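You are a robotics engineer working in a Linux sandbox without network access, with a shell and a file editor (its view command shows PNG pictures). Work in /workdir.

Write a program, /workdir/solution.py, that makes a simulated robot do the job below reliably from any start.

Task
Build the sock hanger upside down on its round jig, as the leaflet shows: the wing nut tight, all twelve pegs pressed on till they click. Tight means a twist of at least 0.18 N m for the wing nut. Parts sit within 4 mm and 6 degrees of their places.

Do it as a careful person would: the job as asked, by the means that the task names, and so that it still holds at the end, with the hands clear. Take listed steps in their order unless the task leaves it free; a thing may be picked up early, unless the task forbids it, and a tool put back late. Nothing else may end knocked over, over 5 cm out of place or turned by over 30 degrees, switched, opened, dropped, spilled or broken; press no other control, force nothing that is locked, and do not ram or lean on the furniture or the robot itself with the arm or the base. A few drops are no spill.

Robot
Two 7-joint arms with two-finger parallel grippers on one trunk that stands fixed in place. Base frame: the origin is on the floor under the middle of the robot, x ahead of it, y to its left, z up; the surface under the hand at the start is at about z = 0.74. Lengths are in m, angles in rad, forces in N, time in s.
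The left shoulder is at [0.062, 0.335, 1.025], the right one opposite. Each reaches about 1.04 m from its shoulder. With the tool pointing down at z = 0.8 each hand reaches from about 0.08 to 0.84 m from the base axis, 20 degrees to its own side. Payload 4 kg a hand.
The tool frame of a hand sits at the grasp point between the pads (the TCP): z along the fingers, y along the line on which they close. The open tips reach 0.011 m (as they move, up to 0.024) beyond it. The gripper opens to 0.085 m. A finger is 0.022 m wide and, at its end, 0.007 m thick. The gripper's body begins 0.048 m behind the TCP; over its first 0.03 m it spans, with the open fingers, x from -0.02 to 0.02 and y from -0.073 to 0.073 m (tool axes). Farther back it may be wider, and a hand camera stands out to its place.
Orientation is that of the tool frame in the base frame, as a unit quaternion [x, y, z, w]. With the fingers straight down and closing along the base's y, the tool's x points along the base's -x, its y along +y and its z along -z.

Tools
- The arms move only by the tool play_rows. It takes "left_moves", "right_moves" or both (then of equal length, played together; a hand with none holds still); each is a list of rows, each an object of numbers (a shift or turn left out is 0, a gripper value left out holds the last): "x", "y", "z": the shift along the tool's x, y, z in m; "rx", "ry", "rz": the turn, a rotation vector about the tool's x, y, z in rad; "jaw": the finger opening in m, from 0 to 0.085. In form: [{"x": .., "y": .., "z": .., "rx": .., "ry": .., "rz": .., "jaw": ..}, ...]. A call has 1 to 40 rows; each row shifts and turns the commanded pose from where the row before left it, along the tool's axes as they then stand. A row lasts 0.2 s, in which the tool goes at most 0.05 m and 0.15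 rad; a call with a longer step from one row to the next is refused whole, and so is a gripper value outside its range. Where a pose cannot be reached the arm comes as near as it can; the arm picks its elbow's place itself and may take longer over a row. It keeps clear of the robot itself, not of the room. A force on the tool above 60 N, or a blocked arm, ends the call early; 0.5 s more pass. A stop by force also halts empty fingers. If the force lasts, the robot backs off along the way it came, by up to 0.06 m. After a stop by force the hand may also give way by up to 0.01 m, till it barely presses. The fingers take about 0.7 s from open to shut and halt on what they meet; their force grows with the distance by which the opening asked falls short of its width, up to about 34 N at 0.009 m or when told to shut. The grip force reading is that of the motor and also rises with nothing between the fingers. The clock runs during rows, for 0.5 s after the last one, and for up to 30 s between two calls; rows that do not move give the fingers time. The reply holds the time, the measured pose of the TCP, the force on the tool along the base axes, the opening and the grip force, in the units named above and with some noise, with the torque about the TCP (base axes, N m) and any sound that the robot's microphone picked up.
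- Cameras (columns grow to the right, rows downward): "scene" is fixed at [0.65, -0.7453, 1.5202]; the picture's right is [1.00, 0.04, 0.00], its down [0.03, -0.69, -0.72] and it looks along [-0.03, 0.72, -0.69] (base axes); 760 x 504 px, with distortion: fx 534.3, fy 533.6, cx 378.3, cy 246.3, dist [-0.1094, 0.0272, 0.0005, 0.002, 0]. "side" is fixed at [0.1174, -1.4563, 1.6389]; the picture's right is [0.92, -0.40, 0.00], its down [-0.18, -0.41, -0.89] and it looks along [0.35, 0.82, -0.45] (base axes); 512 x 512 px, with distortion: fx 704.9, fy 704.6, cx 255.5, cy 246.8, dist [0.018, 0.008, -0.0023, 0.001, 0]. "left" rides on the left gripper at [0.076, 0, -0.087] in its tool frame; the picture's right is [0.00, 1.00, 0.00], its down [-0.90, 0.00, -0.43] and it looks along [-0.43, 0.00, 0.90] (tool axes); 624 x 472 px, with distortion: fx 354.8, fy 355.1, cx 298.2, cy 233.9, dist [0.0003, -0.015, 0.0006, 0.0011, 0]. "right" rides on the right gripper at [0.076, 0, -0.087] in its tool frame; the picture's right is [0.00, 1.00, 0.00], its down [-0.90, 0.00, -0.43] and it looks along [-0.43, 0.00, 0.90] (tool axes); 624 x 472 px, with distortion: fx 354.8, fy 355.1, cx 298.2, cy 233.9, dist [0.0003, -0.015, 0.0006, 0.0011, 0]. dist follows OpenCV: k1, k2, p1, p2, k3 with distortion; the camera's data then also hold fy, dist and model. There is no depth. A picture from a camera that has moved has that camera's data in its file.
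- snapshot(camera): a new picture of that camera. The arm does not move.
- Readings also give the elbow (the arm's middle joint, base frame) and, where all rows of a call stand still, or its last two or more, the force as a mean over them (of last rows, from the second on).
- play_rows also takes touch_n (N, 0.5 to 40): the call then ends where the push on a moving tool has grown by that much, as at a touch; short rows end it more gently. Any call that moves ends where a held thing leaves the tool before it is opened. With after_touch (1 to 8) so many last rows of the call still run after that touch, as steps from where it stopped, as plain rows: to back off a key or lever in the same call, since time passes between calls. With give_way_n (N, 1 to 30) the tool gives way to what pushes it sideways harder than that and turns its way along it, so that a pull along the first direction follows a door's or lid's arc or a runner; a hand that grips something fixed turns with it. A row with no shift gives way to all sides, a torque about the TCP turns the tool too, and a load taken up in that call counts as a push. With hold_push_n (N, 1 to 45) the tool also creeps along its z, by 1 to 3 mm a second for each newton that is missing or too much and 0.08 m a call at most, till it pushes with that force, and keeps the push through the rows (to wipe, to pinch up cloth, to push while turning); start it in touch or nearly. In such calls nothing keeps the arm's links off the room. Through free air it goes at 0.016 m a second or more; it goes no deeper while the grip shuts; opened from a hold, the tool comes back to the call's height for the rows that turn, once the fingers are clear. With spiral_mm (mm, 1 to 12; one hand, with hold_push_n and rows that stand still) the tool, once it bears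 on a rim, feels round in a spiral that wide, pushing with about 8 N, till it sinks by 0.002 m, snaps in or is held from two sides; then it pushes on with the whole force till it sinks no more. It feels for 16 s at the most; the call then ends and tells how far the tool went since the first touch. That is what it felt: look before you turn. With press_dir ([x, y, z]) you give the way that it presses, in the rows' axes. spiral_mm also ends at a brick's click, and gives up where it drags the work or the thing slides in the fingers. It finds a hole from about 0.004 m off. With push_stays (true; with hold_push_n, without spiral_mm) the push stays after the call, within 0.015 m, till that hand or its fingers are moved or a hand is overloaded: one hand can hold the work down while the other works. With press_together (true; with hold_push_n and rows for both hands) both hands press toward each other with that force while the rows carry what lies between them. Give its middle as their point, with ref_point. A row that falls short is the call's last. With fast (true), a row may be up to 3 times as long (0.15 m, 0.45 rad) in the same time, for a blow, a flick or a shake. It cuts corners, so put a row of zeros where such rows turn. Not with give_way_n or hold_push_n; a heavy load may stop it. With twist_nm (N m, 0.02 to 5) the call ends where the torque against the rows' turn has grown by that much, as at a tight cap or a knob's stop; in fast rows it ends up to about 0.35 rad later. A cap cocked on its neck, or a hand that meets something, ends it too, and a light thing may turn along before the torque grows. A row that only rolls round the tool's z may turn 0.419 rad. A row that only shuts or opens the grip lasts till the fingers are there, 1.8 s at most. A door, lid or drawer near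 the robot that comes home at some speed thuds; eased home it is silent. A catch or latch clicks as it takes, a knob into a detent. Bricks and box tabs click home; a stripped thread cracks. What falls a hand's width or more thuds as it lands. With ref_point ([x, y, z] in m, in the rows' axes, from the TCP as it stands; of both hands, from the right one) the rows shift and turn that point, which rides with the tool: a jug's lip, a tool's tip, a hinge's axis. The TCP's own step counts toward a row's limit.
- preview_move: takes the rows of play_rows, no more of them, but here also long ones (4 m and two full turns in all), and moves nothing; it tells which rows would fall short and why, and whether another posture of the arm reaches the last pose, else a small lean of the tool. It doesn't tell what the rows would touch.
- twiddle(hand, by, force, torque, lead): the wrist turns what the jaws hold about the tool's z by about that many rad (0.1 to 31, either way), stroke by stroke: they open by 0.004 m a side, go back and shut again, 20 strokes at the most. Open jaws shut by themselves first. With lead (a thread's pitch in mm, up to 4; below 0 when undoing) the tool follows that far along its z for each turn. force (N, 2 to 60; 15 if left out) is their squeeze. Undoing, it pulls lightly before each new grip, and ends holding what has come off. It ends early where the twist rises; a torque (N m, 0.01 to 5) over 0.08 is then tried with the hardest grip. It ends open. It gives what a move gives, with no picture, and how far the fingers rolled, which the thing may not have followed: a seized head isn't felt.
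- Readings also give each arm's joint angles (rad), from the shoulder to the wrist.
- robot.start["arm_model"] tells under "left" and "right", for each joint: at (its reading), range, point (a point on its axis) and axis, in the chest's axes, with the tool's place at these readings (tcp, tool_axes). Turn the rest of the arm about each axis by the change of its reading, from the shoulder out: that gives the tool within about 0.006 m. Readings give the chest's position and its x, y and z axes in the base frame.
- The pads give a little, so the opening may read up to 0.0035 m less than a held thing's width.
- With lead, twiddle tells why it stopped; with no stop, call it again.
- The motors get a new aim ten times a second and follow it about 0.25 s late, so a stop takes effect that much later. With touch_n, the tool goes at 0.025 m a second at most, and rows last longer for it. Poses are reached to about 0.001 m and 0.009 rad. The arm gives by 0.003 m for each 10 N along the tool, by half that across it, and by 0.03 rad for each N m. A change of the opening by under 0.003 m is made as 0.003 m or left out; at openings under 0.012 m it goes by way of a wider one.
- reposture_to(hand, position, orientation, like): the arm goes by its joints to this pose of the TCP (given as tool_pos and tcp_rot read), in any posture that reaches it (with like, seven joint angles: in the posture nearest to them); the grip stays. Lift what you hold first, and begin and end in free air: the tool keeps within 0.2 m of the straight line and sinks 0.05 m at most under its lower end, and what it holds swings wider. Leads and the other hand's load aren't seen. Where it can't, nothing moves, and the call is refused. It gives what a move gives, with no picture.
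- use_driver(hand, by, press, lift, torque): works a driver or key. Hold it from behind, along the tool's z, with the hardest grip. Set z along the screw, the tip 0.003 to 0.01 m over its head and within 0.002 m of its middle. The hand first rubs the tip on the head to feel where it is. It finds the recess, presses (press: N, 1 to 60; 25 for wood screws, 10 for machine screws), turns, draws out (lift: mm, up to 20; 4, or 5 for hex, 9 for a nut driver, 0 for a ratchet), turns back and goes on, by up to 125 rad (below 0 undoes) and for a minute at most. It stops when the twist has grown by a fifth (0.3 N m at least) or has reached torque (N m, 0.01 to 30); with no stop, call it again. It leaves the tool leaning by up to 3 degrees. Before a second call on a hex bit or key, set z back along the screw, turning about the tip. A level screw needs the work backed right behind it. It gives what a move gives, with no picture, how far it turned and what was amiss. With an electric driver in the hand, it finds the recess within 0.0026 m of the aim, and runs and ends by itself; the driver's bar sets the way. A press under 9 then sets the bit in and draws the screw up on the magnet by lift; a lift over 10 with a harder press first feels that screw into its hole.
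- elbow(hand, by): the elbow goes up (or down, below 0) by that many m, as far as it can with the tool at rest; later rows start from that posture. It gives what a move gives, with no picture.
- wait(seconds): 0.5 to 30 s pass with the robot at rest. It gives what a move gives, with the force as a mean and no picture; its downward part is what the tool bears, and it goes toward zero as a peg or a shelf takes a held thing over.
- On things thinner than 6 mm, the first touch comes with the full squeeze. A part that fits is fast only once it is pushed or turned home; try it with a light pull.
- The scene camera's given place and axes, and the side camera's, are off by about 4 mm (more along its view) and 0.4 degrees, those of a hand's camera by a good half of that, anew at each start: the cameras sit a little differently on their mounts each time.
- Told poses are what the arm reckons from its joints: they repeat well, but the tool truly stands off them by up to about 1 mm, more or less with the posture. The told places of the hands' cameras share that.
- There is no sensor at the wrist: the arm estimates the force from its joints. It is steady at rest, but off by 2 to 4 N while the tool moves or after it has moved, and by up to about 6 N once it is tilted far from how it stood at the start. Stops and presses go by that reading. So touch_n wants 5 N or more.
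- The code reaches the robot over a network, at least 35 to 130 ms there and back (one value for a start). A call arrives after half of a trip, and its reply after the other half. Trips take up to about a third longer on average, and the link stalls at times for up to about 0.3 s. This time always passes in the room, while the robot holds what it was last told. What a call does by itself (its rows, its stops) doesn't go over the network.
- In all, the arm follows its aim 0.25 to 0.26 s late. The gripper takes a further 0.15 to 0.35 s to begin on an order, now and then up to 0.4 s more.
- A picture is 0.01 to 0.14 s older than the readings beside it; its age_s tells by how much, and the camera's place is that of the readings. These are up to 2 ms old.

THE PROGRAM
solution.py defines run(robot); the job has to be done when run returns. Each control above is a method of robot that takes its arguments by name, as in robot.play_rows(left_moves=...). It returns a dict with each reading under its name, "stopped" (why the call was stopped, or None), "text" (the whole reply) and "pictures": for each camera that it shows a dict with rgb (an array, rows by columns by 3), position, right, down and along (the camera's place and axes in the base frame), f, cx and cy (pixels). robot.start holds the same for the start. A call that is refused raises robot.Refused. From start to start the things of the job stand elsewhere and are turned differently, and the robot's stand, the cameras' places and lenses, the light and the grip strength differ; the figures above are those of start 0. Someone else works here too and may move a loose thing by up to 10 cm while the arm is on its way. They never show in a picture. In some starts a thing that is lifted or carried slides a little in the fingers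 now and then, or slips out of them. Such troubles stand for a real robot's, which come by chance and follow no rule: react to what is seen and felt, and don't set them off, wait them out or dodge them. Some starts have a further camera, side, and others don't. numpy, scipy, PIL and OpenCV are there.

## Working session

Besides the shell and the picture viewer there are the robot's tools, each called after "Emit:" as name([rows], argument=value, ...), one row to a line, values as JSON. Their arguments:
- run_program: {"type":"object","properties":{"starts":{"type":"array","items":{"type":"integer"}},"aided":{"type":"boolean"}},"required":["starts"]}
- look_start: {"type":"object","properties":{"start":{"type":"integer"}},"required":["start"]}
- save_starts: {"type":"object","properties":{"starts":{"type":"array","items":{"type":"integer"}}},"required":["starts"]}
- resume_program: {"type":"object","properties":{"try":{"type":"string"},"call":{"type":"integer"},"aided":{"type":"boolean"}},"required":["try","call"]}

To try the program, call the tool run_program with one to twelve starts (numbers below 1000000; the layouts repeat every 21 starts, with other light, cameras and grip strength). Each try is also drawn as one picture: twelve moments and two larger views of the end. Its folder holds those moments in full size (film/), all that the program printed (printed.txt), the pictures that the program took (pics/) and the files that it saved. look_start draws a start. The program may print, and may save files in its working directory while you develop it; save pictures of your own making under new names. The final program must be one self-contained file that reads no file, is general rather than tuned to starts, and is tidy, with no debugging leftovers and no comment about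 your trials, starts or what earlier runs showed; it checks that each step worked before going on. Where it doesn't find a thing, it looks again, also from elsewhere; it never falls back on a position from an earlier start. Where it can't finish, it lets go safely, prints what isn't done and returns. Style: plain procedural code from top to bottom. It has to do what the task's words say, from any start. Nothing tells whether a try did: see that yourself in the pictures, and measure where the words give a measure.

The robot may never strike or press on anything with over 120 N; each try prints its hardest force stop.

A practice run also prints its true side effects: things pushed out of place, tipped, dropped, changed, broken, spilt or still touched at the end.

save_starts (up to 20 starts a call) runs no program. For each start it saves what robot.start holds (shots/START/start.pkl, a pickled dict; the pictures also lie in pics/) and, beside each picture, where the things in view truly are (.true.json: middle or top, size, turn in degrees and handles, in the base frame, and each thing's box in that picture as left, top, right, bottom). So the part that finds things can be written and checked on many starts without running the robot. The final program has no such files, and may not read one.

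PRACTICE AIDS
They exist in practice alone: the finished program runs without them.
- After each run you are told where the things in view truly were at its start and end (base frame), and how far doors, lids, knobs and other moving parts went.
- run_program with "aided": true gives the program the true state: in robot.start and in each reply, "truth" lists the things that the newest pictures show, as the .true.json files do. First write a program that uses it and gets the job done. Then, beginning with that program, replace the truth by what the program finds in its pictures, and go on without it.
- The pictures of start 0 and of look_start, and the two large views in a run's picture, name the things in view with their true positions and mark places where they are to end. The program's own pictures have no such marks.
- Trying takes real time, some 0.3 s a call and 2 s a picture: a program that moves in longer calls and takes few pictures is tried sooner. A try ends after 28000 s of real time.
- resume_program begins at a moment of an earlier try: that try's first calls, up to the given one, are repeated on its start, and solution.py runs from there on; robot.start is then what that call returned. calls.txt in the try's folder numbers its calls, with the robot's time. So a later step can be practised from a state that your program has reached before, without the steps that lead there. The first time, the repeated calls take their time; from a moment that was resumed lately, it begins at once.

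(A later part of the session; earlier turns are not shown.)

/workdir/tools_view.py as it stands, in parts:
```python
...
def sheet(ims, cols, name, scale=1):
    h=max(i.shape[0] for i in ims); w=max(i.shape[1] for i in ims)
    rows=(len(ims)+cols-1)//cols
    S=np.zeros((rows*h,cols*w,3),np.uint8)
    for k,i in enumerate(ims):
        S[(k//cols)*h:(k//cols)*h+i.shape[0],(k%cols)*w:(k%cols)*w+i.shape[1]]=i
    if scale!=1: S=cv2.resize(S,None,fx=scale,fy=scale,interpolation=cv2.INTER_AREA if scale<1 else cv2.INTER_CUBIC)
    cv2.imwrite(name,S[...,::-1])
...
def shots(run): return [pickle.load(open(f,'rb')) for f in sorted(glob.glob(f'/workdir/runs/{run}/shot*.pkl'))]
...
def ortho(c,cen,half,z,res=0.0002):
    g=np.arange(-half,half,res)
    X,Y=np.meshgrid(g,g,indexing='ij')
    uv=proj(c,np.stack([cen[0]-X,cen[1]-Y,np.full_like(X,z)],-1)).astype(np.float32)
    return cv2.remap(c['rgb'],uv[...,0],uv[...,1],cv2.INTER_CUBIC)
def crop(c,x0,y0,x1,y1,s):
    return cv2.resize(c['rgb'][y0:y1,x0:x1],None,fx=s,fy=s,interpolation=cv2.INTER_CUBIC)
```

```bash
cd /workdir; cat > lib0.py <<'EOF'
import numpy as np, cv2, pickle, time
from scipy.spatial.transform import Rotation as Rot
S={}
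A={'left':np.zeros(3),'right':np.zeros(3)}
def note(r):
    for h in('left','right'):
        if h+'_tool_pos' in r:
            S[h]=(np.array(r[h+'_tool_pos'],float),Rot.from_quat(r[h+'_tcp_rot']).as_matrix())
            S['last']=r
    return r
def down(a):
    a=np.radians(a)
    return Rot.from_euler('ZYX',[a[0],-a[1],a[2]]).as_matrix()@np.diag([-1.,1,-1])
def row(p0,R0,p1,R1,jaw=None):
    d=R0.T@(p1-p0); rv=Rot.from_matrix(R0.T@R1).as_rotvec()
    r=dict(zip(('x','y','z','rx','ry','rz'),map(float,np.r_[d,rv])))
    if jaw is not None:r['jaw']=jaw
    return r
def go(robot,h,p,a=None,jaw=None,step=0.04,still=0,**kw):
    p0,R0=S[h]; p=np.array(p,float)
    a=A[h] if a is None else np.array(list(a)+[0]*(3-len(a)),float)
    n=int(max(1,np.ceil(np.linalg.norm(p-p0)/step),np.ceil(np.linalg.norm(np.radians(a-A[h]))/0.12)))
    E=down(A[h]).T@R0; e=Rot.from_matrix(E).as_rotvec()
    n=max(n,int(np.ceil((np.linalg.norm(e)+np.linalg.norm(np.radians(a-A[h])))/0.13)))
    P=[(p0+(p-p0)*i/n,down(A[h]+(a-A[h])*i/n)@Rot.from_rotvec(e*(1-i/n)).as_matrix()) for i in range(n+1)]
    rows=[row(*P[i],*P[i+1],jaw) for i in range(n)]+[{'x':0.0}]*still
    for i in range(0,len(rows),40):
        r=note(robot.play_rows(**{h+'_moves':rows[i:i+40]},**kw))
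    A[h]=a
    e=S[h][0]-p
    print(h,'->',np.round(p,4),a,'err',np.round(e*1000,1),np.round(Rot.from_matrix(down(a).T@S[h][1]).as_rotvec(),4),'F',r[h+'_force'],'open',r[h+'_opening'],r[h+'_finger_force'],r['stopped'],'t',r['time'],r[h+'_joint angles'],[l for l in r['text'].split('\n') if l.split(':')[0] not in KNOWN and 'joints allow' not in l])
    return r
KNOWN={'time','chest position','chest axes'}|{h+'_'+k for h in('left','right') for k in('tool_pos','tcp_rot','force','moment','opening','finger_force','joint angles','elbow')}
N=[0]
def snap(robot,c,tag=''):
    r=robot.snapshot(camera=c)
    d=dict(r['pictures'][c]); d['read']={k:v for k,v in S['last'].items() if k!='pictures'}; d['cam']=c
    pickle.dump(d,open(f'shot_{N[0]:02d}_{tag}.pkl','wb')); N[0]+=1
    return d
EOF
cat lib0.py > solution.py; cat >> solution.py <<'EOF'
def run(robot):
    note(robot.start)
    go(robot,'left',[0.40,0.35,1.1],[20,0])
    h='right'
    def pr(r,tag): print(tag,r[h+'_tool_pos'],r[h+'_tcp_rot'],r[h+'_force'],r[h+'_joint angles'])
    go(robot,h,[0.66,0.0,0.89],[0,10])
    for i in range(3): pr(note(robot.play_rows(right_moves=[{'x':0.0}])),'zero')
    pr(note(robot.wait(seconds=2)),'wait')
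    for i in range(6): pr(note(robot.play_rows(right_moves=[{'y':0.0003}])),'y.3')
    for i in range(6): pr(note(robot.play_rows(right_moves=[{'x':0.0003}])),'x.3')
    for i in range(4): go(robot,h,[0.66,0.0,0.89],[0,10])
    for i in range(4): go(robot,h,[0.65,0.01,0.88],[0,10],still=2)
    H=np.array([0.685,0,0.82])
    for h,sg in(('right',-1),('left',1)):
        for yaw,t,back,up,jaw in[(0,10,0.02,0.05,0.085),(0,30,0.0,0.05,0.085),(0,45,0.03,0.04,0.085),(0,30,0.03,0.12,0.04),(45,15,0.02,0.06,0.014),(90,0,0.02,0.06,0.085),(90,-20,0.03,0.05,0.085),(135,-10,0.02,0.06,0.0),(180,-15,0.02,0.06,0.085),(225,-10,0.02,0.06,0.06),(270,20,0.02,0.06,0.085),(315,25,0.02,0.06,0.085)]:
            y=np.radians(sg*yaw)
            go(robot,h,H+[-back*np.cos(y),-back*np.sin(y),up],[sg*yaw,t],jaw=jaw,still=3)
            snap(robot,h,'hub')
        go(robot,h,[0.6,sg*0.1,1.0],[sg*300,20])
        go(robot,h,[0.40,sg*0.35,1.1],[sg*90,0])
EOF
```

```text
(no output)
```

Emit:
run_program(starts=[0])

```text
start 0: the program ran to its end; ended at 107 s after 78 calls; force stops 0; side effects: none; picture: runs/003_start0/film.png
truly, at the start (base frame, m): hanger arm middle [0.512, 0.276, 0.75], turned 88.0 degrees; hanger arm middle [0.567, 0.162, 0.75], turned 110.0 degrees; hanger arm middle [0.628, 0.293, 0.75], turned 83.0 degrees; hanger arm middle [0.686, 0.256, 0.75], turned 86.0 degrees; hanger arm middle [0.845, 0.206, 0.75], turned 98.0 degrees; hanger arm middle [0.788, 0.226, 0.75], turned 87.0 degrees; hub cover middle [0.765, -0.194, 0.744], turned -100.0 degrees; hanger peg middle [0.555, -0.218, 0.784], turned -90.0 degrees; hanger peg middle [0.555, -0.266, 0.784], turned -90.0 degrees; hanger peg middle [0.555, -0.314, 0.784], turned -90.0 degrees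; hanger peg middle [0.555, -0.362, 0.784], turned -90.0 degrees; hanger peg middle [0.61, -0.218, 0.784], turned -90.0 degrees; hanger peg middle [0.61, -0.266, 0.784], turned -90.0 degrees; hanger peg middle [0.61, -0.314, 0.784], turned -90.0 degrees; hanger peg middle [0.61, -0.362, 0.784], turned -90.0 degrees; hanger peg middle [0.665, -0.218, 0.784], turned -90.0 degrees
truly, at the end (base frame, m): hanger arm middle [0.512, 0.276, 0.75], turned 88.0 degrees; hanger arm middle [0.567, 0.162, 0.75], turned 110.0 degrees; hanger arm middle [0.628, 0.293, 0.75], turned 83.0 degrees; hanger arm middle [0.686, 0.256, 0.75], turned 86.0 degrees; hanger arm middle [0.845, 0.206, 0.75], turned 98.0 degrees; hanger arm middle [0.788, 0.226, 0.75], turned 87.0 degrees; hub cover middle [0.765, -0.194, 0.744], turned -100.0 degrees; hanger peg middle [0.555, -0.218, 0.784], turned -90.0 degrees; hanger peg middle [0.555, -0.266, 0.784], turned -90.0 degrees; hanger peg middle [0.555, -0.314, 0.784], turned -90.0 degrees; hanger peg middle [0.555, -0.362, 0.784], turned -90.0 degrees; hanger peg middle [0.61, -0.218, 0.784], turned -90.0 degrees; hanger peg middle [0.61, -0.266, 0.784], turned -90.0 degrees; hanger peg middle [0.61, -0.314, 0.784], turned -90.0 degrees; hanger peg middle [0.61, -0.362, 0.784], turned -90.0 degrees; hanger peg middle [0.665, -0.218, 0.784], turned -90.0 degrees
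 ] [45. 15.  0.] err [-0.5 -0.2  0.3] [0.0029 0.009  0.0012] F [1.2, 1.3, 1.3] open 0.014 0.0 None t 78.9 [0.661, 1.082, 0.152, 0.625, 0.117, 1.389, 1.745] ['left_mean force: [0.84, 1.36, 1.42]', 'right_mean force: [0.92, 0.49, 1.6]']
left -> [ 0.685 -0.02   0.88 ] [90.  0.  0.] err [-0.3  0.1  0.5] [ 0.0028 -0.0057 -0.0028] F [-0.2, -0.6, 0.4] open 0.0851 0.1 None t 82.1 [0.515, 1.326, 0.288, 0.033, -0.279, 1.785, 1.063] ['left_mean force: [-0.19, 0.1, 0.53]', 'right_mean force: [0.47, 0.36, 1.84]']
left -> [ 0.685 -0.03   0.87 ] [ 90. -20.   0.] err [ 0.7 -0.1  0.1] [-0.0025  0.0005 -0.0019] F [1.4, 1.5, 1.3] open 0.0851 0.1 None t 84.3 [0.412, 1.066, 0.093, 0.719, -0.431, 1.255, 1.312] ['left_mean force: [0.83, 1.4, 1.33]', 'right_mean force: [0.74, 0.05, 2.22]']
left -> [ 0.6991 -0.0141  0.88  ] [135. -10.   0.] err [-0.8  0.  -0.3] [-0.0021 -0.0004  0.006 ] F [-0.7, 0.9, 1.7] open 0.0 18.0 None t 87.0 [0.583, 1.054, 0.387, 0.7, -0.421, 1.276, 0.475] ['left_mean force: [-0.6, 0.9, 1.75]', 'right_mean force: [0.72, 0.1, 2.26]']
left -> [ 0.705 -0.     0.88 ] [180. -15.   0.] err [0.2 0.  0.1] [ 0.     0.005 -0.   ] F [0.6, 1.8, 0.7] open 0.0851 0.0 None t 89.7 [0.744, 1.018, 0.607, 0.869, -0.436, 1.119, -0.309] ['left_mean force: [0.84, 1.93, 0.52]', 'right_mean force: [0.73, 0.38, 2.37]']
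left -> [0.6991 0.0141 0.88  ] [225. -10.   0.] err [ 0.1 -0.2 -0.7] [ 0.0003 -0.0012 -0.0062] F [0.7, -0.3, 1.8] open 0.0599 0.0 None t 92.4 [0.675, 1.176, 0.726, 0.487, -0.501, 1.517, -1.154] ['left_mean force: [0.48, 0.28, 1.31]', 'right_mean force: [0.78, 0.07, 2.1]']
left -> [0.685 0.02  0.88 ] [270.  20.   0.] err [0.3 0.4 0.1] [ 0.0014 -0.0022 -0.0002] F [-0.8, 2.1, 1.8] open 0.0851 0.0 None t 95.3 [0.517, 1.037, 0.595, 0.846, -0.873, 1.361, -1.573] ['left_mean force: [-0.36, 1.91, 1.6]', 'right_mean force: [0.69, -0.7, 1.29]']
left -> [0.6709 0.0141 0.88  ] [315.  25.   0.] err [0.1 0.2 0.5] [ 0.0028 -0.0011  0.0028] F [-0.4, 2.1, 0.9] open 0.0851 0.0 None t 98.0 [0.796, 0.874, 0.763, 1.356, -1.031, 0.89, -2.098] ['left_mean force: [-0.26, 2.13, 0.99]', 'right_mean force: [0.52, -1.12, 1.05]']
left -> [0.6 0.1 1. ] [300.  20.   0.] err [-0.8 -0.4  0.1] [-0.0048 -0.001   0.    ] F [1.8, 3.4, 1.5] open 0.0851 0.1 None t 99.9 [0.745, 0.597, 0.808, 1.401, -0.77, 1.185, -1.911] []
left -> [0.4  0.35 1.1 ] [90.  0.  0.] err [ 1.5 -0.9  1.7] [-0.0014  0.0014  0.0028] F [1.4, -0.6, 1.7] open 0.0851 0.2 None t 106.7 [0.197, 0.066, 0.281, 1.613, -0.019, 1.466, 1.66] []
```

```bash
cd /workdir; cat runs/003_start0/printed.txt | cut -c1-260
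```

```text
left -> [0.4  0.35 1.1 ] [20.  0.  0.] err [-0.9  0.5  0.2] [-0.002  -0.0003 -0.0006] F [-0.6, 0.4, 1.1] open 0.0851 0.1 None t 2.1 [-0.047, 0.065, 0.017, 1.618, 0.0, 1.461, 2.855] []
right -> [0.66 0.   0.89] [ 0. 10.  0.] err [ 0.2 -1.1  0.4] [ 0.002   0.0043 -0.0002] F [-0.7, 0.0, -0.4] open 0.0851 0.1 None t 5.1 [0.33, 0.991, -0.579, 0.901, 0.616, 1.243, 2.323] []
zero [0.6599, 0.0, 0.889] [0.0, 0.996, -0.001, 0.085] [-0.7, -0.5, -0.2] [0.333, 0.995, -0.579, 0.899, 0.616, 1.243, 2.321]
zero [0.6599, 0.0, 0.8892] [0.0, 0.996, -0.001, 0.085] [-0.7, -0.5, -0.1] [0.332, 0.995, -0.579, 0.899, 0.616, 1.243, 2.321]
zero [0.66, 0.0, 0.8893] [0.0, 0.996, -0.001, 0.085] [-0.7, -0.5, -0.2] [0.332, 0.993, -0.579, 0.899, 0.616, 1.243, 2.321]
wait [0.6599, 0.0, 0.8892] [0.0, 0.996, -0.001, 0.085] [-0.7, -0.5, -0.1] [0.332, 0.995, -0.579, 0.899, 0.616, 1.243, 2.321]
y.3 [0.6599, 0.0, 0.8892] [0.0, 0.996, -0.001, 0.085] [-0.7, -0.5, -0.1] [0.332, 0.995, -0.579, 0.899, 0.616, 1.243, 2.321]
y.3 [0.66, 0.0, 0.8892] [0.0, 0.996, -0.001, 0.085] [-0.7, -0.4, -0.1] [0.332, 0.995, -0.579, 0.899, 0.616, 1.243, 2.321]
y.3 [0.6599, 0.0012, 0.8894] [0.0, 0.996, -0.001, 0.085] [-0.3, -0.6, 0.0] [0.335, 0.995, -0.579, 0.895, 0.616, 1.243, 2.321]
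y.3 [0.6599, 0.0011, 0.8893] [0.0, 0.996, -0.001, 0.085] [-0.3, -0.7, 0.0] [0.335, 0.995, -0.579, 0.895, 0.616, 1.243, 2.321]
y.3 [0.6599, 0.0011, 0.8894] [0.0, 0.996, -0.001, 0.085] [-0.3, -0.7, 0.0] [0.335, 0.995, -0.579, 0.895, 0.616, 1.243, 2.321]
y.3 [0.66, 0.0023, 0.8894] [0.0, 0.996, -0.001, 0.085] [-0.7, 0.1, 0.1] [0.337, 0.997, -0.578, 0.892, 0.616, 1.244, 2.321]
x.3 [0.6599, 0.0022, 0.8892] [0.0, 0.996, -0.001, 0.085] [-0.7, 0.0, 0.2] [0.337, 0.997, -0.578, 0.892, 0.616, 1.244, 2.32]
x.3 [0.66, 0.0022, 0.8893] [0.0, 0.996, -0.001, 0.085] [-0.7, 0.0, 0.2] [0.337, 0.997, -0.578, 0.892, 0.616, 1.244, 2.32]
x.3 [0.6588, 0.0019, 0.8896] [0.0, 0.996, -0.001, 0.085] [-1.1, -0.5, 0.3] [0.337, 0.993, -0.578, 0.899, 0.618, 1.243, 2.318]
x.3 [0.6589, 0.002, 0.8895] [0.0, 0.996, -0.001, 0.085] [-1.1, -0.5, 0.4] [0.337, 0.995, -0.579, 0.897, 0.616, 1.243, 2.318]
x.3 [0.6589, 0.002, 0.8895] [0.0, 0.996, -0.001, 0.085] [-1.0, -0.5, 0.3] [0.337, 0.995, -0.579, 0.897, 0.616, 1.243, 2.318]
x.3 [0.6576, 0.0022, 0.8895] [0.0, 0.996, -0.001, 0.085] [-1.9, -0.8, -0.3] [0.335, 0.991, -0.579, 0.904, 0.616, 1.239, 2.316]
right -> [0.66 0.   0.89] [ 0. 10.  0.] err [ 0.4 -0.4 -0.2] [ 0.     -0.0057  0.    ] F [-1.1, -0.4, -0.2] open 0.0851 0.0 None t 21.4 [0.332, 0.988, -0.576, 0.911, 0.621, 1.229, 2.314] []
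right -> [0.66 0.   0.89] [ 0. 10.  0.] err [ 0.3 -0.2 -0.3] [ 0.002   0.0043 -0.0002] F [-1.0, -0.5, 0.2] open 0.0851 0.0 None t 22.2 [0.332, 0.993, -0.579, 0.897, 0.616, 1.243, 2.323] []
right -> [0.66 0.   0.89] [ 0. 10.  0.] err [ 0.4 -0.3 -0.2] [ 0.002   0.0043 -0.0002] F [-1.0, -0.5, 0.2] open 0.0851 0.1 None t 23.0 [0.332, 0.993, -0.579, 0.897, 0.616, 1.243, 2.323] []
right -> [0.66 0.   0.89] [ 0. 10.  0.] err [-0.3  0.7  0.7] [-0.0078 -0.0057  0.0027] F [-1.2, -1.0, 0.8] open 0.0851 0.0 None t 23.8 [0.326, 0.983, -0.581, 0.922, 0.618, 1.22, 2.313] []
right -> [0.65 0.01 0.88] [ 0. 10.  0.] err [-0.8 -0.3 -0.4] [0.0022 0.0023 0.0018] F [-0.9, -0.5, 0.5] open 0.0851 0.0 None t 25.0 [0.349, 0.99, -0.572, 0.941, 0.621, 1.21, 2.283] ['left_mean force: [0.69, 0.89, 0.4]', 'right_mean force: [-1.05, 0.44, 0.84]']
right -> [0.65 0.01 0.88] [ 0. 10.  0.] err [ 0.  -0.1  0.3] [0.0022 0.0023 0.0018] F [-2.5, 0.4, 0.0] open 0.0851 0.1 None t 26.2 [0.349, 0.991, -0.572, 0.934, 0.621, 1.213, 2.286] ['left_mean force: [0.7, 0.88, 0.43]', 'right_mean force: [-2.14, 0.19, 0.42]'
right -> [0.65 0.01 0.88] [ 0. 10.  0.] err [ 0.5 -0.2 -0.2] [ 0.0015 -0.0077 -0.0062] F [-0.6, -0.6, 0.8] open 0.0851 0.1 None t 27.5 [0.347, 0.986, -0.572, 0.949, 0.628, 1.197, 2.285] ['left_mean force: [0.72, 0.89, 0.41]', 'right_mean force: [-0.53, -0.4, 0
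right -> [0.65 0.01 0.88] [ 0. 10.  0.] err [-0.2  0.4 -0.1] [-0.0056  0.0023  0.0045] F [-0.9, 0.6, -0.2] open 0.0851 0.0 None t 28.7 [0.344, 0.99, -0.576, 0.941, 0.618, 1.204, 2.285] ['left_mean force: [0.7, 0.87, 0.4]', 'right_mean force: [-1.04, 0.47, 0.09
right -> [0.665 0.    0.87 ] [ 0. 10.  0.] err [-0.4  0.1 -0.1] [0.0022 0.0023 0.0018] F [0.3, -1.3, 1.2] open 0.0851 0.1 None t 30.1 [0.332, 1.019, -0.569, 0.906, 0.625, 1.208, 2.316] ['left_mean force: [1.66, 2.18, 0.64]', 'right_mean force: [0.36, -0.85, 0.
right -> [0.685 0.    0.87 ] [ 0. 30.  0.] err [ 0.5 -0.   0.6] [ 0.0009 -0.0047 -0.0044] F [-1.4, -0.1, -1.2] open 0.0851 0.1 None t 32.0 [0.424, 0.866, -0.361, 1.306, 0.904, 0.742, 1.932] ['left_mean force: [0.79, 1.82, 1.33]', 'right_mean force: [-1.14, -0.
right -> [0.655 0.    0.86 ] [ 0. 45.  0.] err [-0.2 -0.3 -0.3] [-0.0071 -0.0005 -0.0014] F [-2.8, -0.8, -1.1] open 0.0851 0.1 None t 34.1 [0.927, 0.806, 0.34, 1.67, 1.257, 0.278, 1.22] ['left_mean force: [0.54, 1.05, 0.74]', 'right_mean force: [-2.1, -0.26, -
right -> [0.655 0.    0.94 ] [ 0. 30.  0.] err [1.1 0.2 0.5] [ 0.0019  0.0079 -0.0005] F [-1.6, 0.3, -0.7] open 0.0403 0.1 None t 36.3 [0.412, 0.744, -0.428, 1.314, 0.829, 0.867, 1.993] ['left_mean force: [0.0, 1.52, 0.98]', 'right_mean force: [-1.83, 0.43, -0
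right -> [0.6709 0.0141 0.88  ] [-45.  15.   0.] err [-0.8 -0.  -0.7] [-0.0013 -0.      0.0058] F [-1.4, 0.3, 0.6] open 0.0137 0.0 None t 39.0 [0.541, 1.103, -0.323, 0.621, 0.553, 1.431, 1.59] ['left_mean force: [-1.08, 0.86, 1.76]', 'right_mean force: [-1.57,
right -> [0.685 0.02  0.88 ] [-90.   0.   0.] err [0.3 0.3 0.6] [-0.0057 -0.0057 -0.0028] F [-1.0, -0.4, 0.0] open 0.0848 0.0 None t 41.9 [0.508, 1.332, -0.286, 0.042, 0.291, 1.768, 1.056] ['left_mean force: [-1.31, 0.22, 1.45]', 'right_mean force: [-0.88, -0.
right -> [0.685 0.03  0.87 ] [-90. -20.   0.] err [0.8 0.  0.4] [0.0025 0.0005 0.0019] F [0.1, -1.2, -0.2] open 0.0848 0.1 None t 44.0 [0.248, 1.114, -0.478, 0.698, 0.117, 1.227, 1.1] ['left_mean force: [-0.6, 0.66, 1.8]', 'right_mean force: [0.1, -1.17, -0.23
right -> [0.6991 0.0141 0.88  ] [-135.  -10.    0.] err [-0.8 -0.1 -0.7] [0.0006 0.0014 0.0028] F [-0.6, -1.3, -0.4] open 0.0 24.4 None t 46.8 [0.415, 1.052, -0.185, 0.689, 0.117, 1.239, 0.262] ['left_mean force: [-0.03, 1.43, 0.95]', 'right_mean force: [-0.55
right -> [0.705 0.    0.88 ] [-180.  -15.    0.] err [-0.  -0.2  0.3] [ 0.0065  0.005  -0.0032] F [-0.3, -0.9, -1.2] open 0.0848 0.0 None t 49.5 [0.548, 0.974, 0.065, 0.859, 0.082, 1.075, -0.545] ['left_mean force: [1.21, 1.36, 2.54]', 'right_mean force: [-0.3
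right -> [ 0.6991 -0.0141  0.88  ] [-225.  -10.    0.] err [ 0.1 -0.3 -0.4] [-0.0073  0.0018  0.0011] F [-0.7, -0.4, 0.4] open 0.0599 0.0 None t 52.2 [0.574, 1.155, 0.223, 0.449, -0.033, 1.501, -1.276] ['left_mean force: [0.33, 2.09, 2.43]', 'right_mean force:
right -> [ 0.685 -0.02   0.88 ] [-270.   20.    0.] err [ 0.  -0.1  0.3] [ 0.0005 -0.0036  0.0028] F [-0.1, -1.7, 0.4] open 0.0848 0.2 None t 55.1 [0.33, 0.998, 0.049, 0.836, -0.403, 1.225, -1.756] ['left_mean force: [0.09, 2.04, 1.95]', 'right_mean force: [0.
right -> [ 0.6709 -0.0141  0.88  ] [-315.   25.    0.] err [ 0.  -0.1  0. ] [-0.0003  0.0024 -0.0052] F [-0.9, -2.1, -0.1] open 0.0848 0.1 None t 57.8 [0.541, 0.785, 0.253, 1.342, -0.55, 0.689, -2.377] ['left_mean force: [-0.05, 1.5, 2.66]', 'right_mean force:
right -> [ 0.6 -0.1  1. ] [-300.   20.    0.] err [-0.4 -0.1 -0.3] [ 0.001  -0.0058  0.0024] F [-3.0, -1.2, 0.4] open 0.0848 0.1 None t 59.7 [0.417, 0.515, 0.234, 1.391, -0.435, 1.037, -2.136] []
right -> [ 0.4  -0.35  1.1 ] [-90.   0.   0.] err [1.2 0.8 1.4] [ 0.0014 -0.0014 -0.0028] F [-0.2, 0.3, 0.1] open 0.0848 0.1 None t 66.6 [-0.312, 0.082, -0.278, 1.599, 0.024, 1.466, 1.606] []
left -> [0.665 0.    0.87 ] [ 0. 10.  0.] err [-0.1 -0.5  0. ] [-0.002   0.0023  0.0002] F [1.4, 1.7, 0.1] open 0.0851 0.0 None t 70.4 [0.492, 0.96, -0.12, 0.915, 0.211, 1.131, 2.512] ['left_mean force: [1.29, 1.28, 0.31]', 'right_mean force: [-0.3, 0.39, 0.59
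left -> [0.685 0.    0.87 ] [ 0. 30.  0.] err [-0.1 -0.1  0.2] [ 0.0014 -0.0047 -0.0025] F [-0.5, 2.4, 0.0] open 0.0851 0.0 None t 72.3 [0.656, 0.827, 0.087, 1.321, 0.421, 0.593, 2.225] ['left_mean force: [0.04, 2.1, -0.04]', 'right_mean force: [-0.57, 0.78, 0
left -> [0.655 0.    0.86 ] [ 0. 45.  0.] err [ 0.2 -0.1  0.2] [ 0.0018  0.0058 -0.0008] F [0.2, 4.6, 0.5] open 0.0851 0.0 None t 74.3 [1.082, 0.857, 0.604, 1.667, 0.599, 0.148, 1.777] ['left_mean force: [0.43, 4.25, 0.32]', 'right_mean force: [-0.35, 0.7, 0.4
left -> [0.655 0.    0.94 ] [ 0. 30.  0.] err [-0.4 -0.  -0.2] [-0.0053 -0.0086  0.0035] F [0.7, 1.8, 0.4] open 0.04 0.1 None t 76.2 [0.696, 0.691, 0.091, 1.351, 0.396, 0.707, 2.253] ['left_mean force: [0.57, 2.06, 0.71]', 'right_mean force: [-0.03, 0.63, 1.44
left -> [ 0.6709 -0.0141  0.88  ] [45. 15.  0.] err [-0.5 -0.2  0.3] [0.0029 0.009  0.0012] F [1.2, 1.3, 1.3] open 0.014 0.0 None t 78.9 [0.661, 1.082, 0.152, 0.625, 0.117, 1.389, 1.745] ['left_mean force: [0.84, 1.36, 1.42]', 'right_mean force: [0.92, 0.49, 1
left -> [ 0.685 -0.02   0.88 ] [90.  0.  0.] err [-0.3  0.1  0.5] [ 0.0028 -0.0057 -0.0028] F [-0.2, -0.6, 0.4] open 0.0851 0.1 None t 82.1 [0.515, 1.326, 0.288, 0.033, -0.279, 1.785, 1.063] ['left_mean force: [-0.19, 0.1, 0.53]', 'right_mean force: [0.47, 0.3
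left -> [ 0.685 -0.03   0.87 ] [ 90. -20.   0.] err [ 0.7 -0.1  0.1] [-0.0025  0.0005 -0.0019] F [1.4, 1.5, 1.3] open 0.0851 0.1 None t 84.3 [0.412, 1.066, 0.093, 0.719, -0.431, 1.255, 1.312] ['left_mean force: [0.83, 1.4, 1.33]', 'right_mean force: [0.74, 0.0
left -> [ 0.6991 -0.0141  0.88  ] [135. -10.   0.] err [-0.8  0.  -0.3] [-0.0021 -0.0004  0.006 ] F [-0.7, 0.9, 1.7] open 0.0 18.0 None t 87.0 [0.583, 1.054, 0.387, 0.7, -0.421, 1.276, 0.475] ['left_mean force: [-0.6, 0.9, 1.75]', 'right_mean force: [0.72, 0.1
left -> [ 0.705 -0.     0.88 ] [180. -15.   0.] err [0.2 0.  0.1] [ 0.     0.005 -0.   ] F [0.6, 1.8, 0.7] open 0.0851 0.0 None t 89.7 [0.744, 1.018, 0.607, 0.869, -0.436, 1.119, -0.309] ['left_mean force: [0.84, 1.93, 0.52]', 'right_mean force: [0.73, 0.38, 2
left -> [0.6991 0.0141 0.88  ] [225. -10.   0.] err [ 0.1 -0.2 -0.7] [ 0.0003 -0.0012 -0.0062] F [0.7, -0.3, 1.8] open 0.0599 0.0 None t 92.4 [0.675, 1.176, 0.726, 0.487, -0.501, 1.517, -1.154] ['left_mean force: [0.48, 0.28, 1.31]', 'right_mean force: [0.78, 
left -> [0.685 0.02  0.88 ] [270.  20.   0.] err [0.3 0.4 0.1] [ 0.0014 -0.0022 -0.0002] F [-0.8, 2.1, 1.8] open 0.0851 0.0 None t 95.3 [0.517, 1.037, 0.595, 0.846, -0.873, 1.361, -1.573] ['left_mean force: [-0.36, 1.91, 1.6]', 'right_mean force: [0.69, -0.7, 
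left -> [0.6709 0.0141 0.88  ] [315.  25.   0.] err [0.1 0.2 0.5] [ 0.0028 -0.0011  0.0028] F [-0.4, 2.1, 0.9] open 0.0851 0.0 None t 98.0 [0.796, 0.874, 0.763, 1.356, -1.031, 0.89, -2.098] ['left_mean force: [-0.26, 2.13, 0.99]', 'right_mean force: [0.52, -1.
left -> [0.6 0.1 1. ] [300.  20.   0.] err [-0.8 -0.4  0.1] [-0.0048 -0.001   0.    ] F [1.8, 3.4, 1.5] open 0.0851 0.1 None t 99.9 [0.745, 0.597, 0.808, 1.401, -0.77, 1.185, -1.911] []
left -> [0.4  0.35 1.1 ] [90.  0.  0.] err [ 1.5 -0.9  1.7] [-0.0014  0.0014  0.0028] F [1.4, -0.6, 1.7] open 0.0851 0.2 None t 106.7 [0.197, 0.066, 0.281, 1.613, -0.019, 1.466, 1.66] []
```

```bash
cd /workdir; python3 -c "
from tools_view import *
C=shots('003_start0')
sheet([c['rgb'] for c in C[:12]],3,'tmp/a.png')
sheet([ortho(c,[0.685,0],0.05,0.821) for c in C[:12]],4,'tmp/b.png')
"
```

```text
(no output)
```

View /workdir/tmp/a.png

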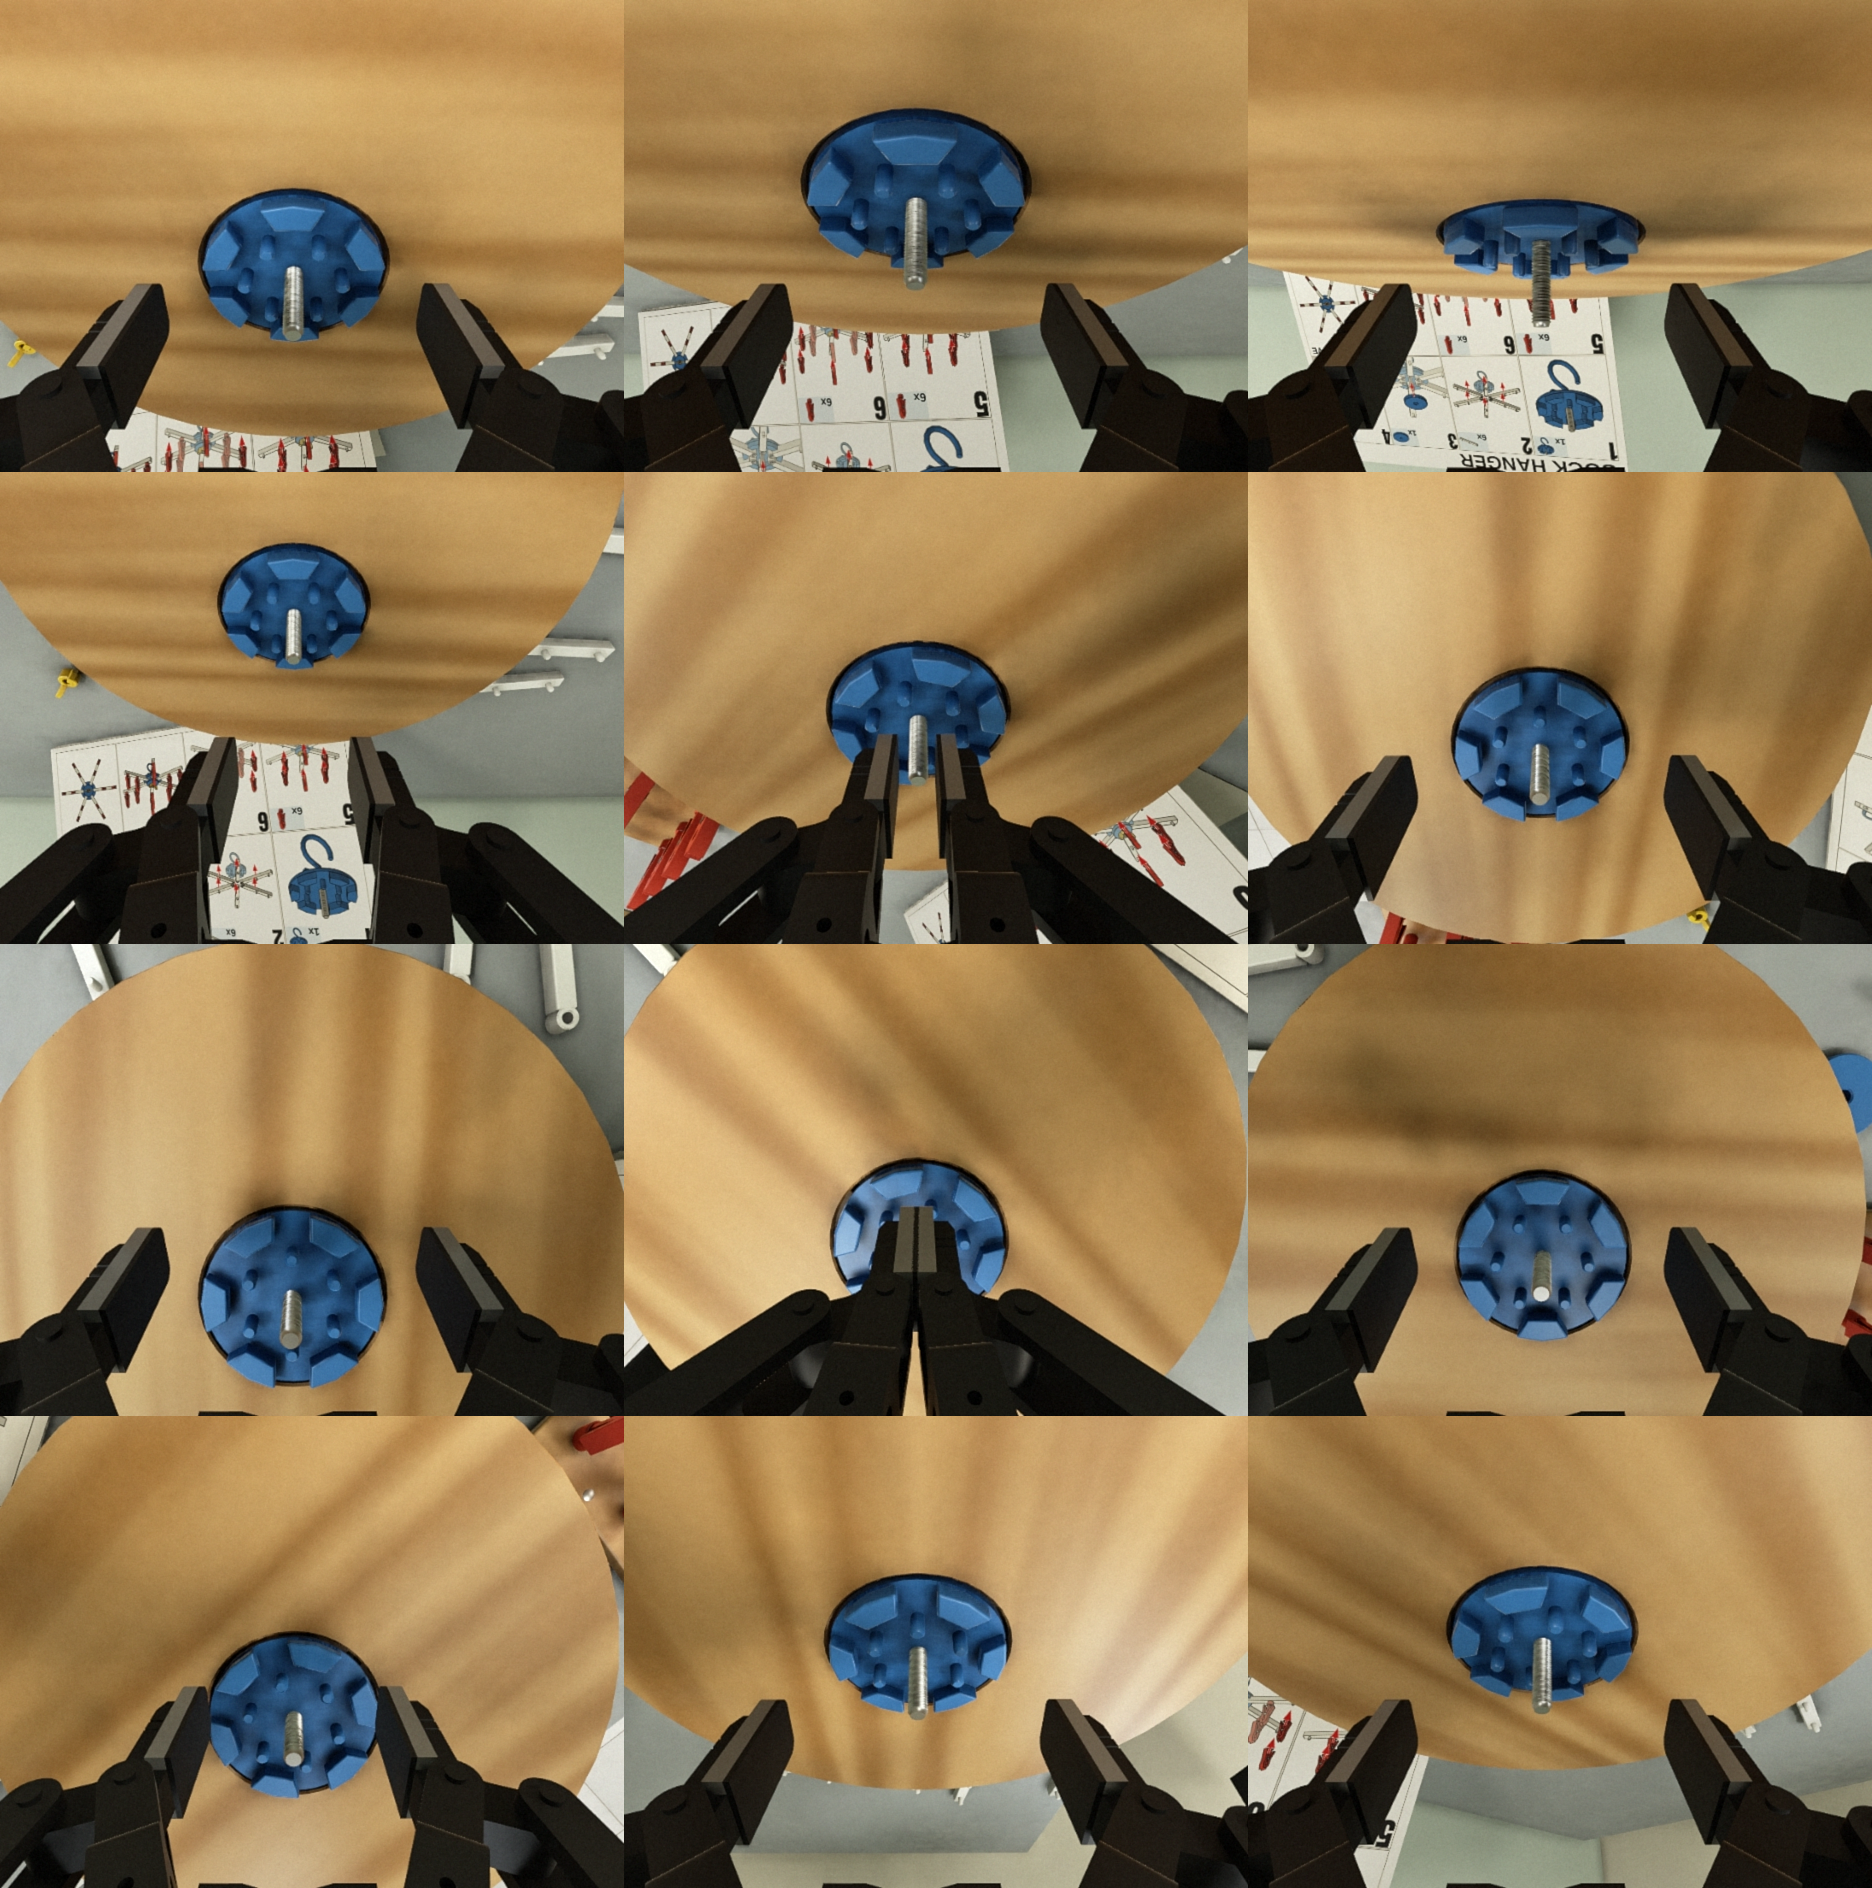

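View /workdir/tmp/b.png

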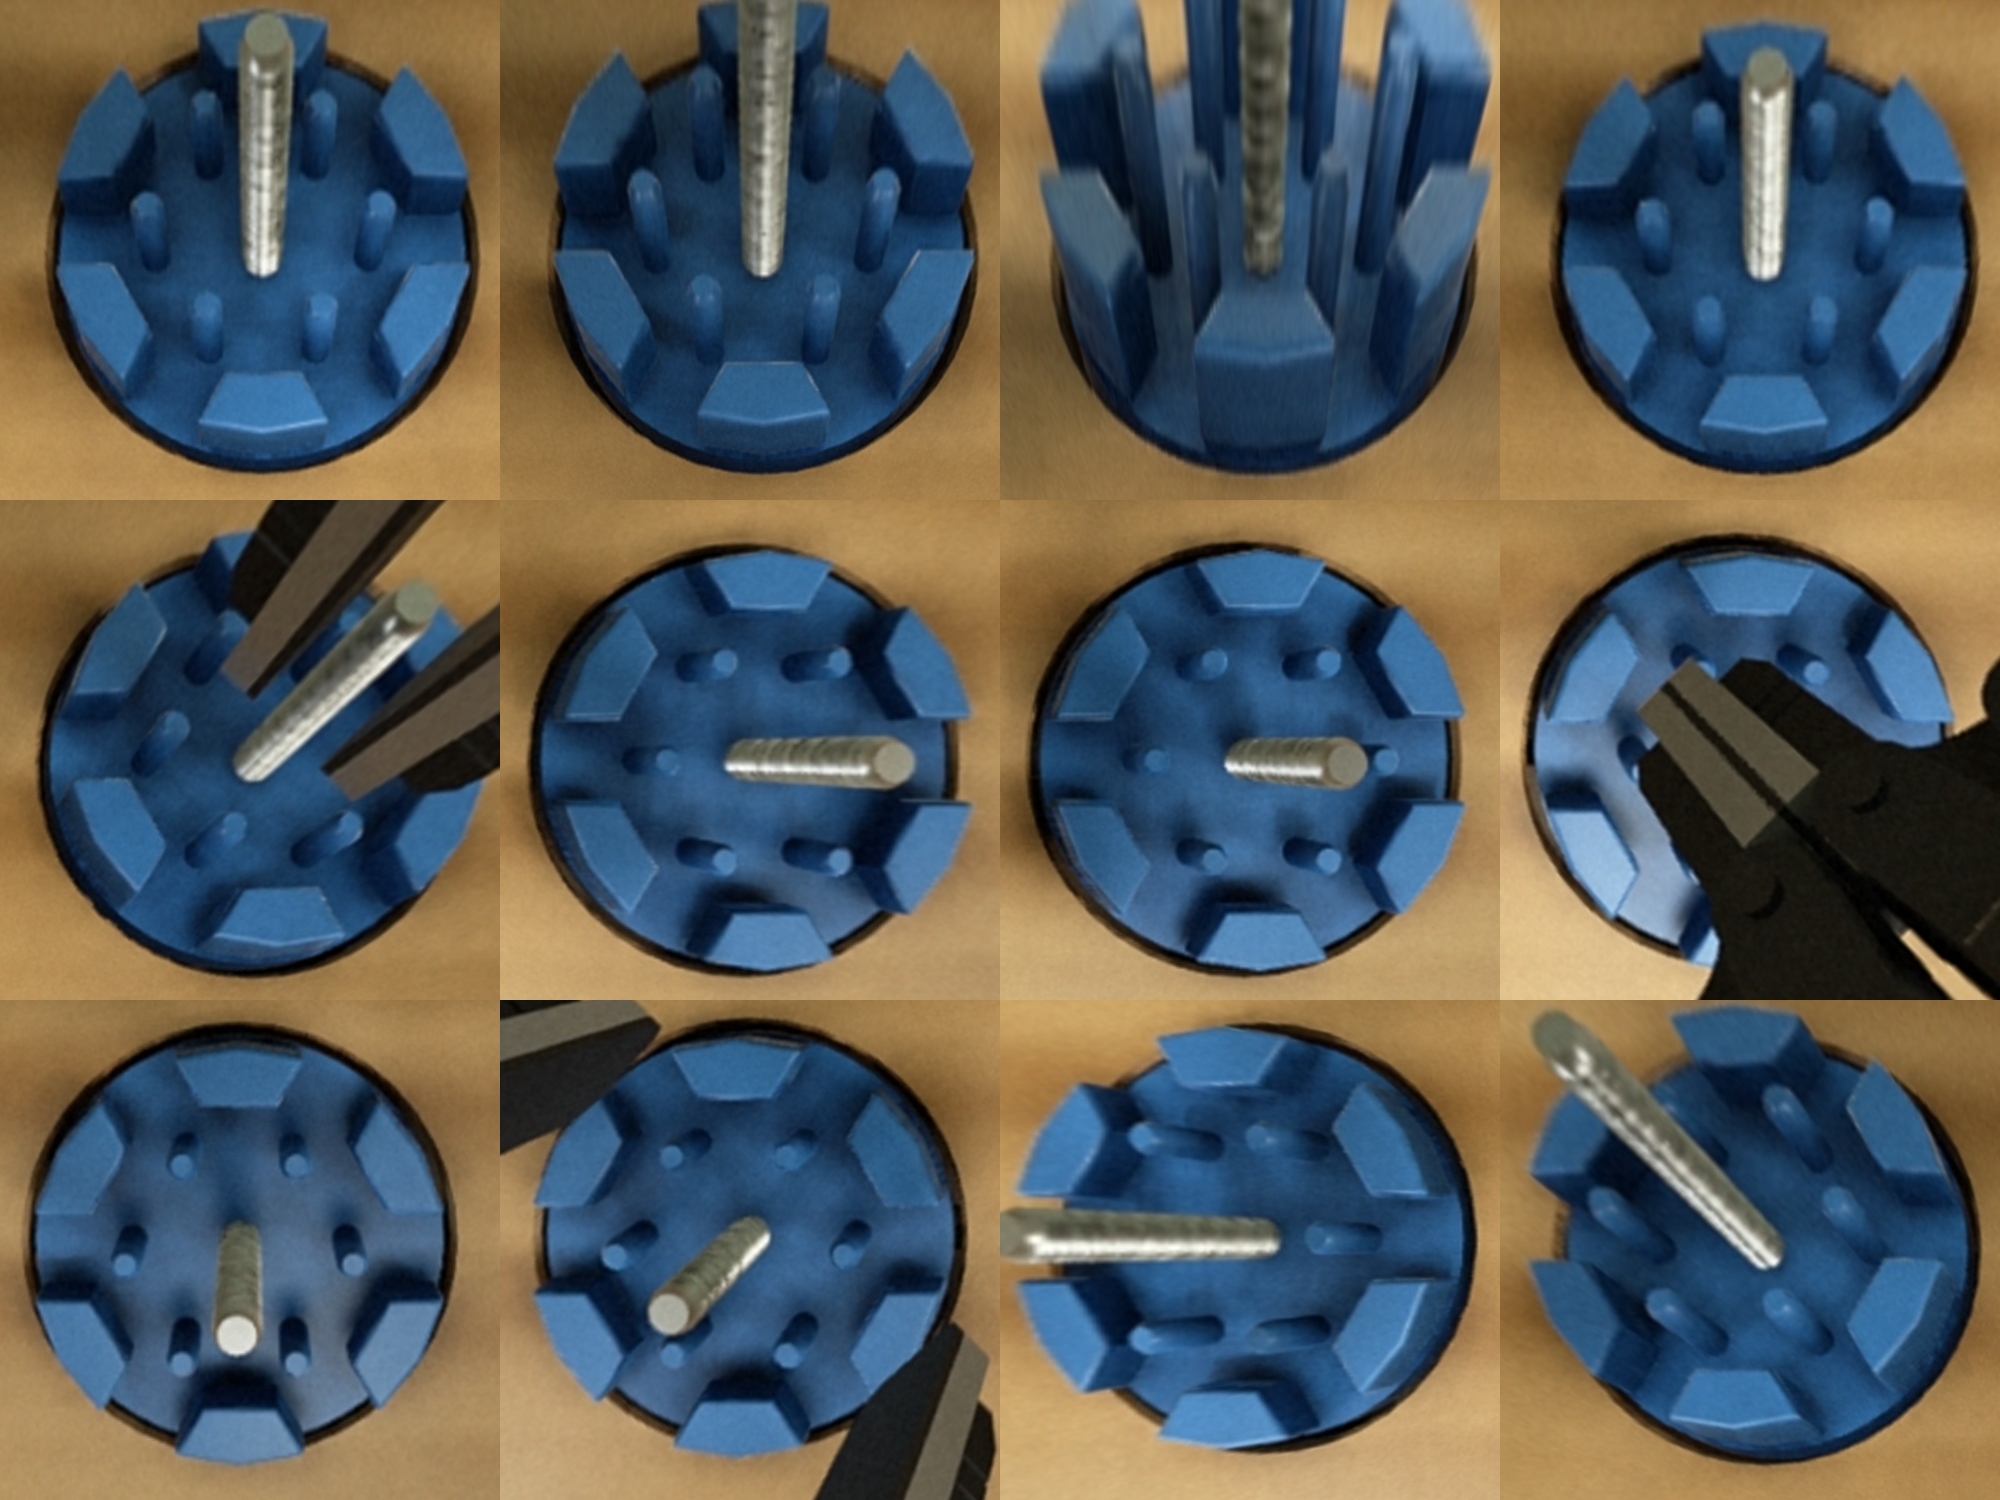

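```bash
cd /workdir; python3 -c "
from tools_view import *
C=shots('003_start0')
def g(c):
    c=dict(c); c['rgb']=(255*(c['rgb']/255.)**0.5).astype(np.uint8); return c
sheet([crop(g(C[6]),50,270,190,440,5),crop(g(C[4]),210,250,350,420,5)],2,'tmp/a.png')
"
```

```text
(no output)
```

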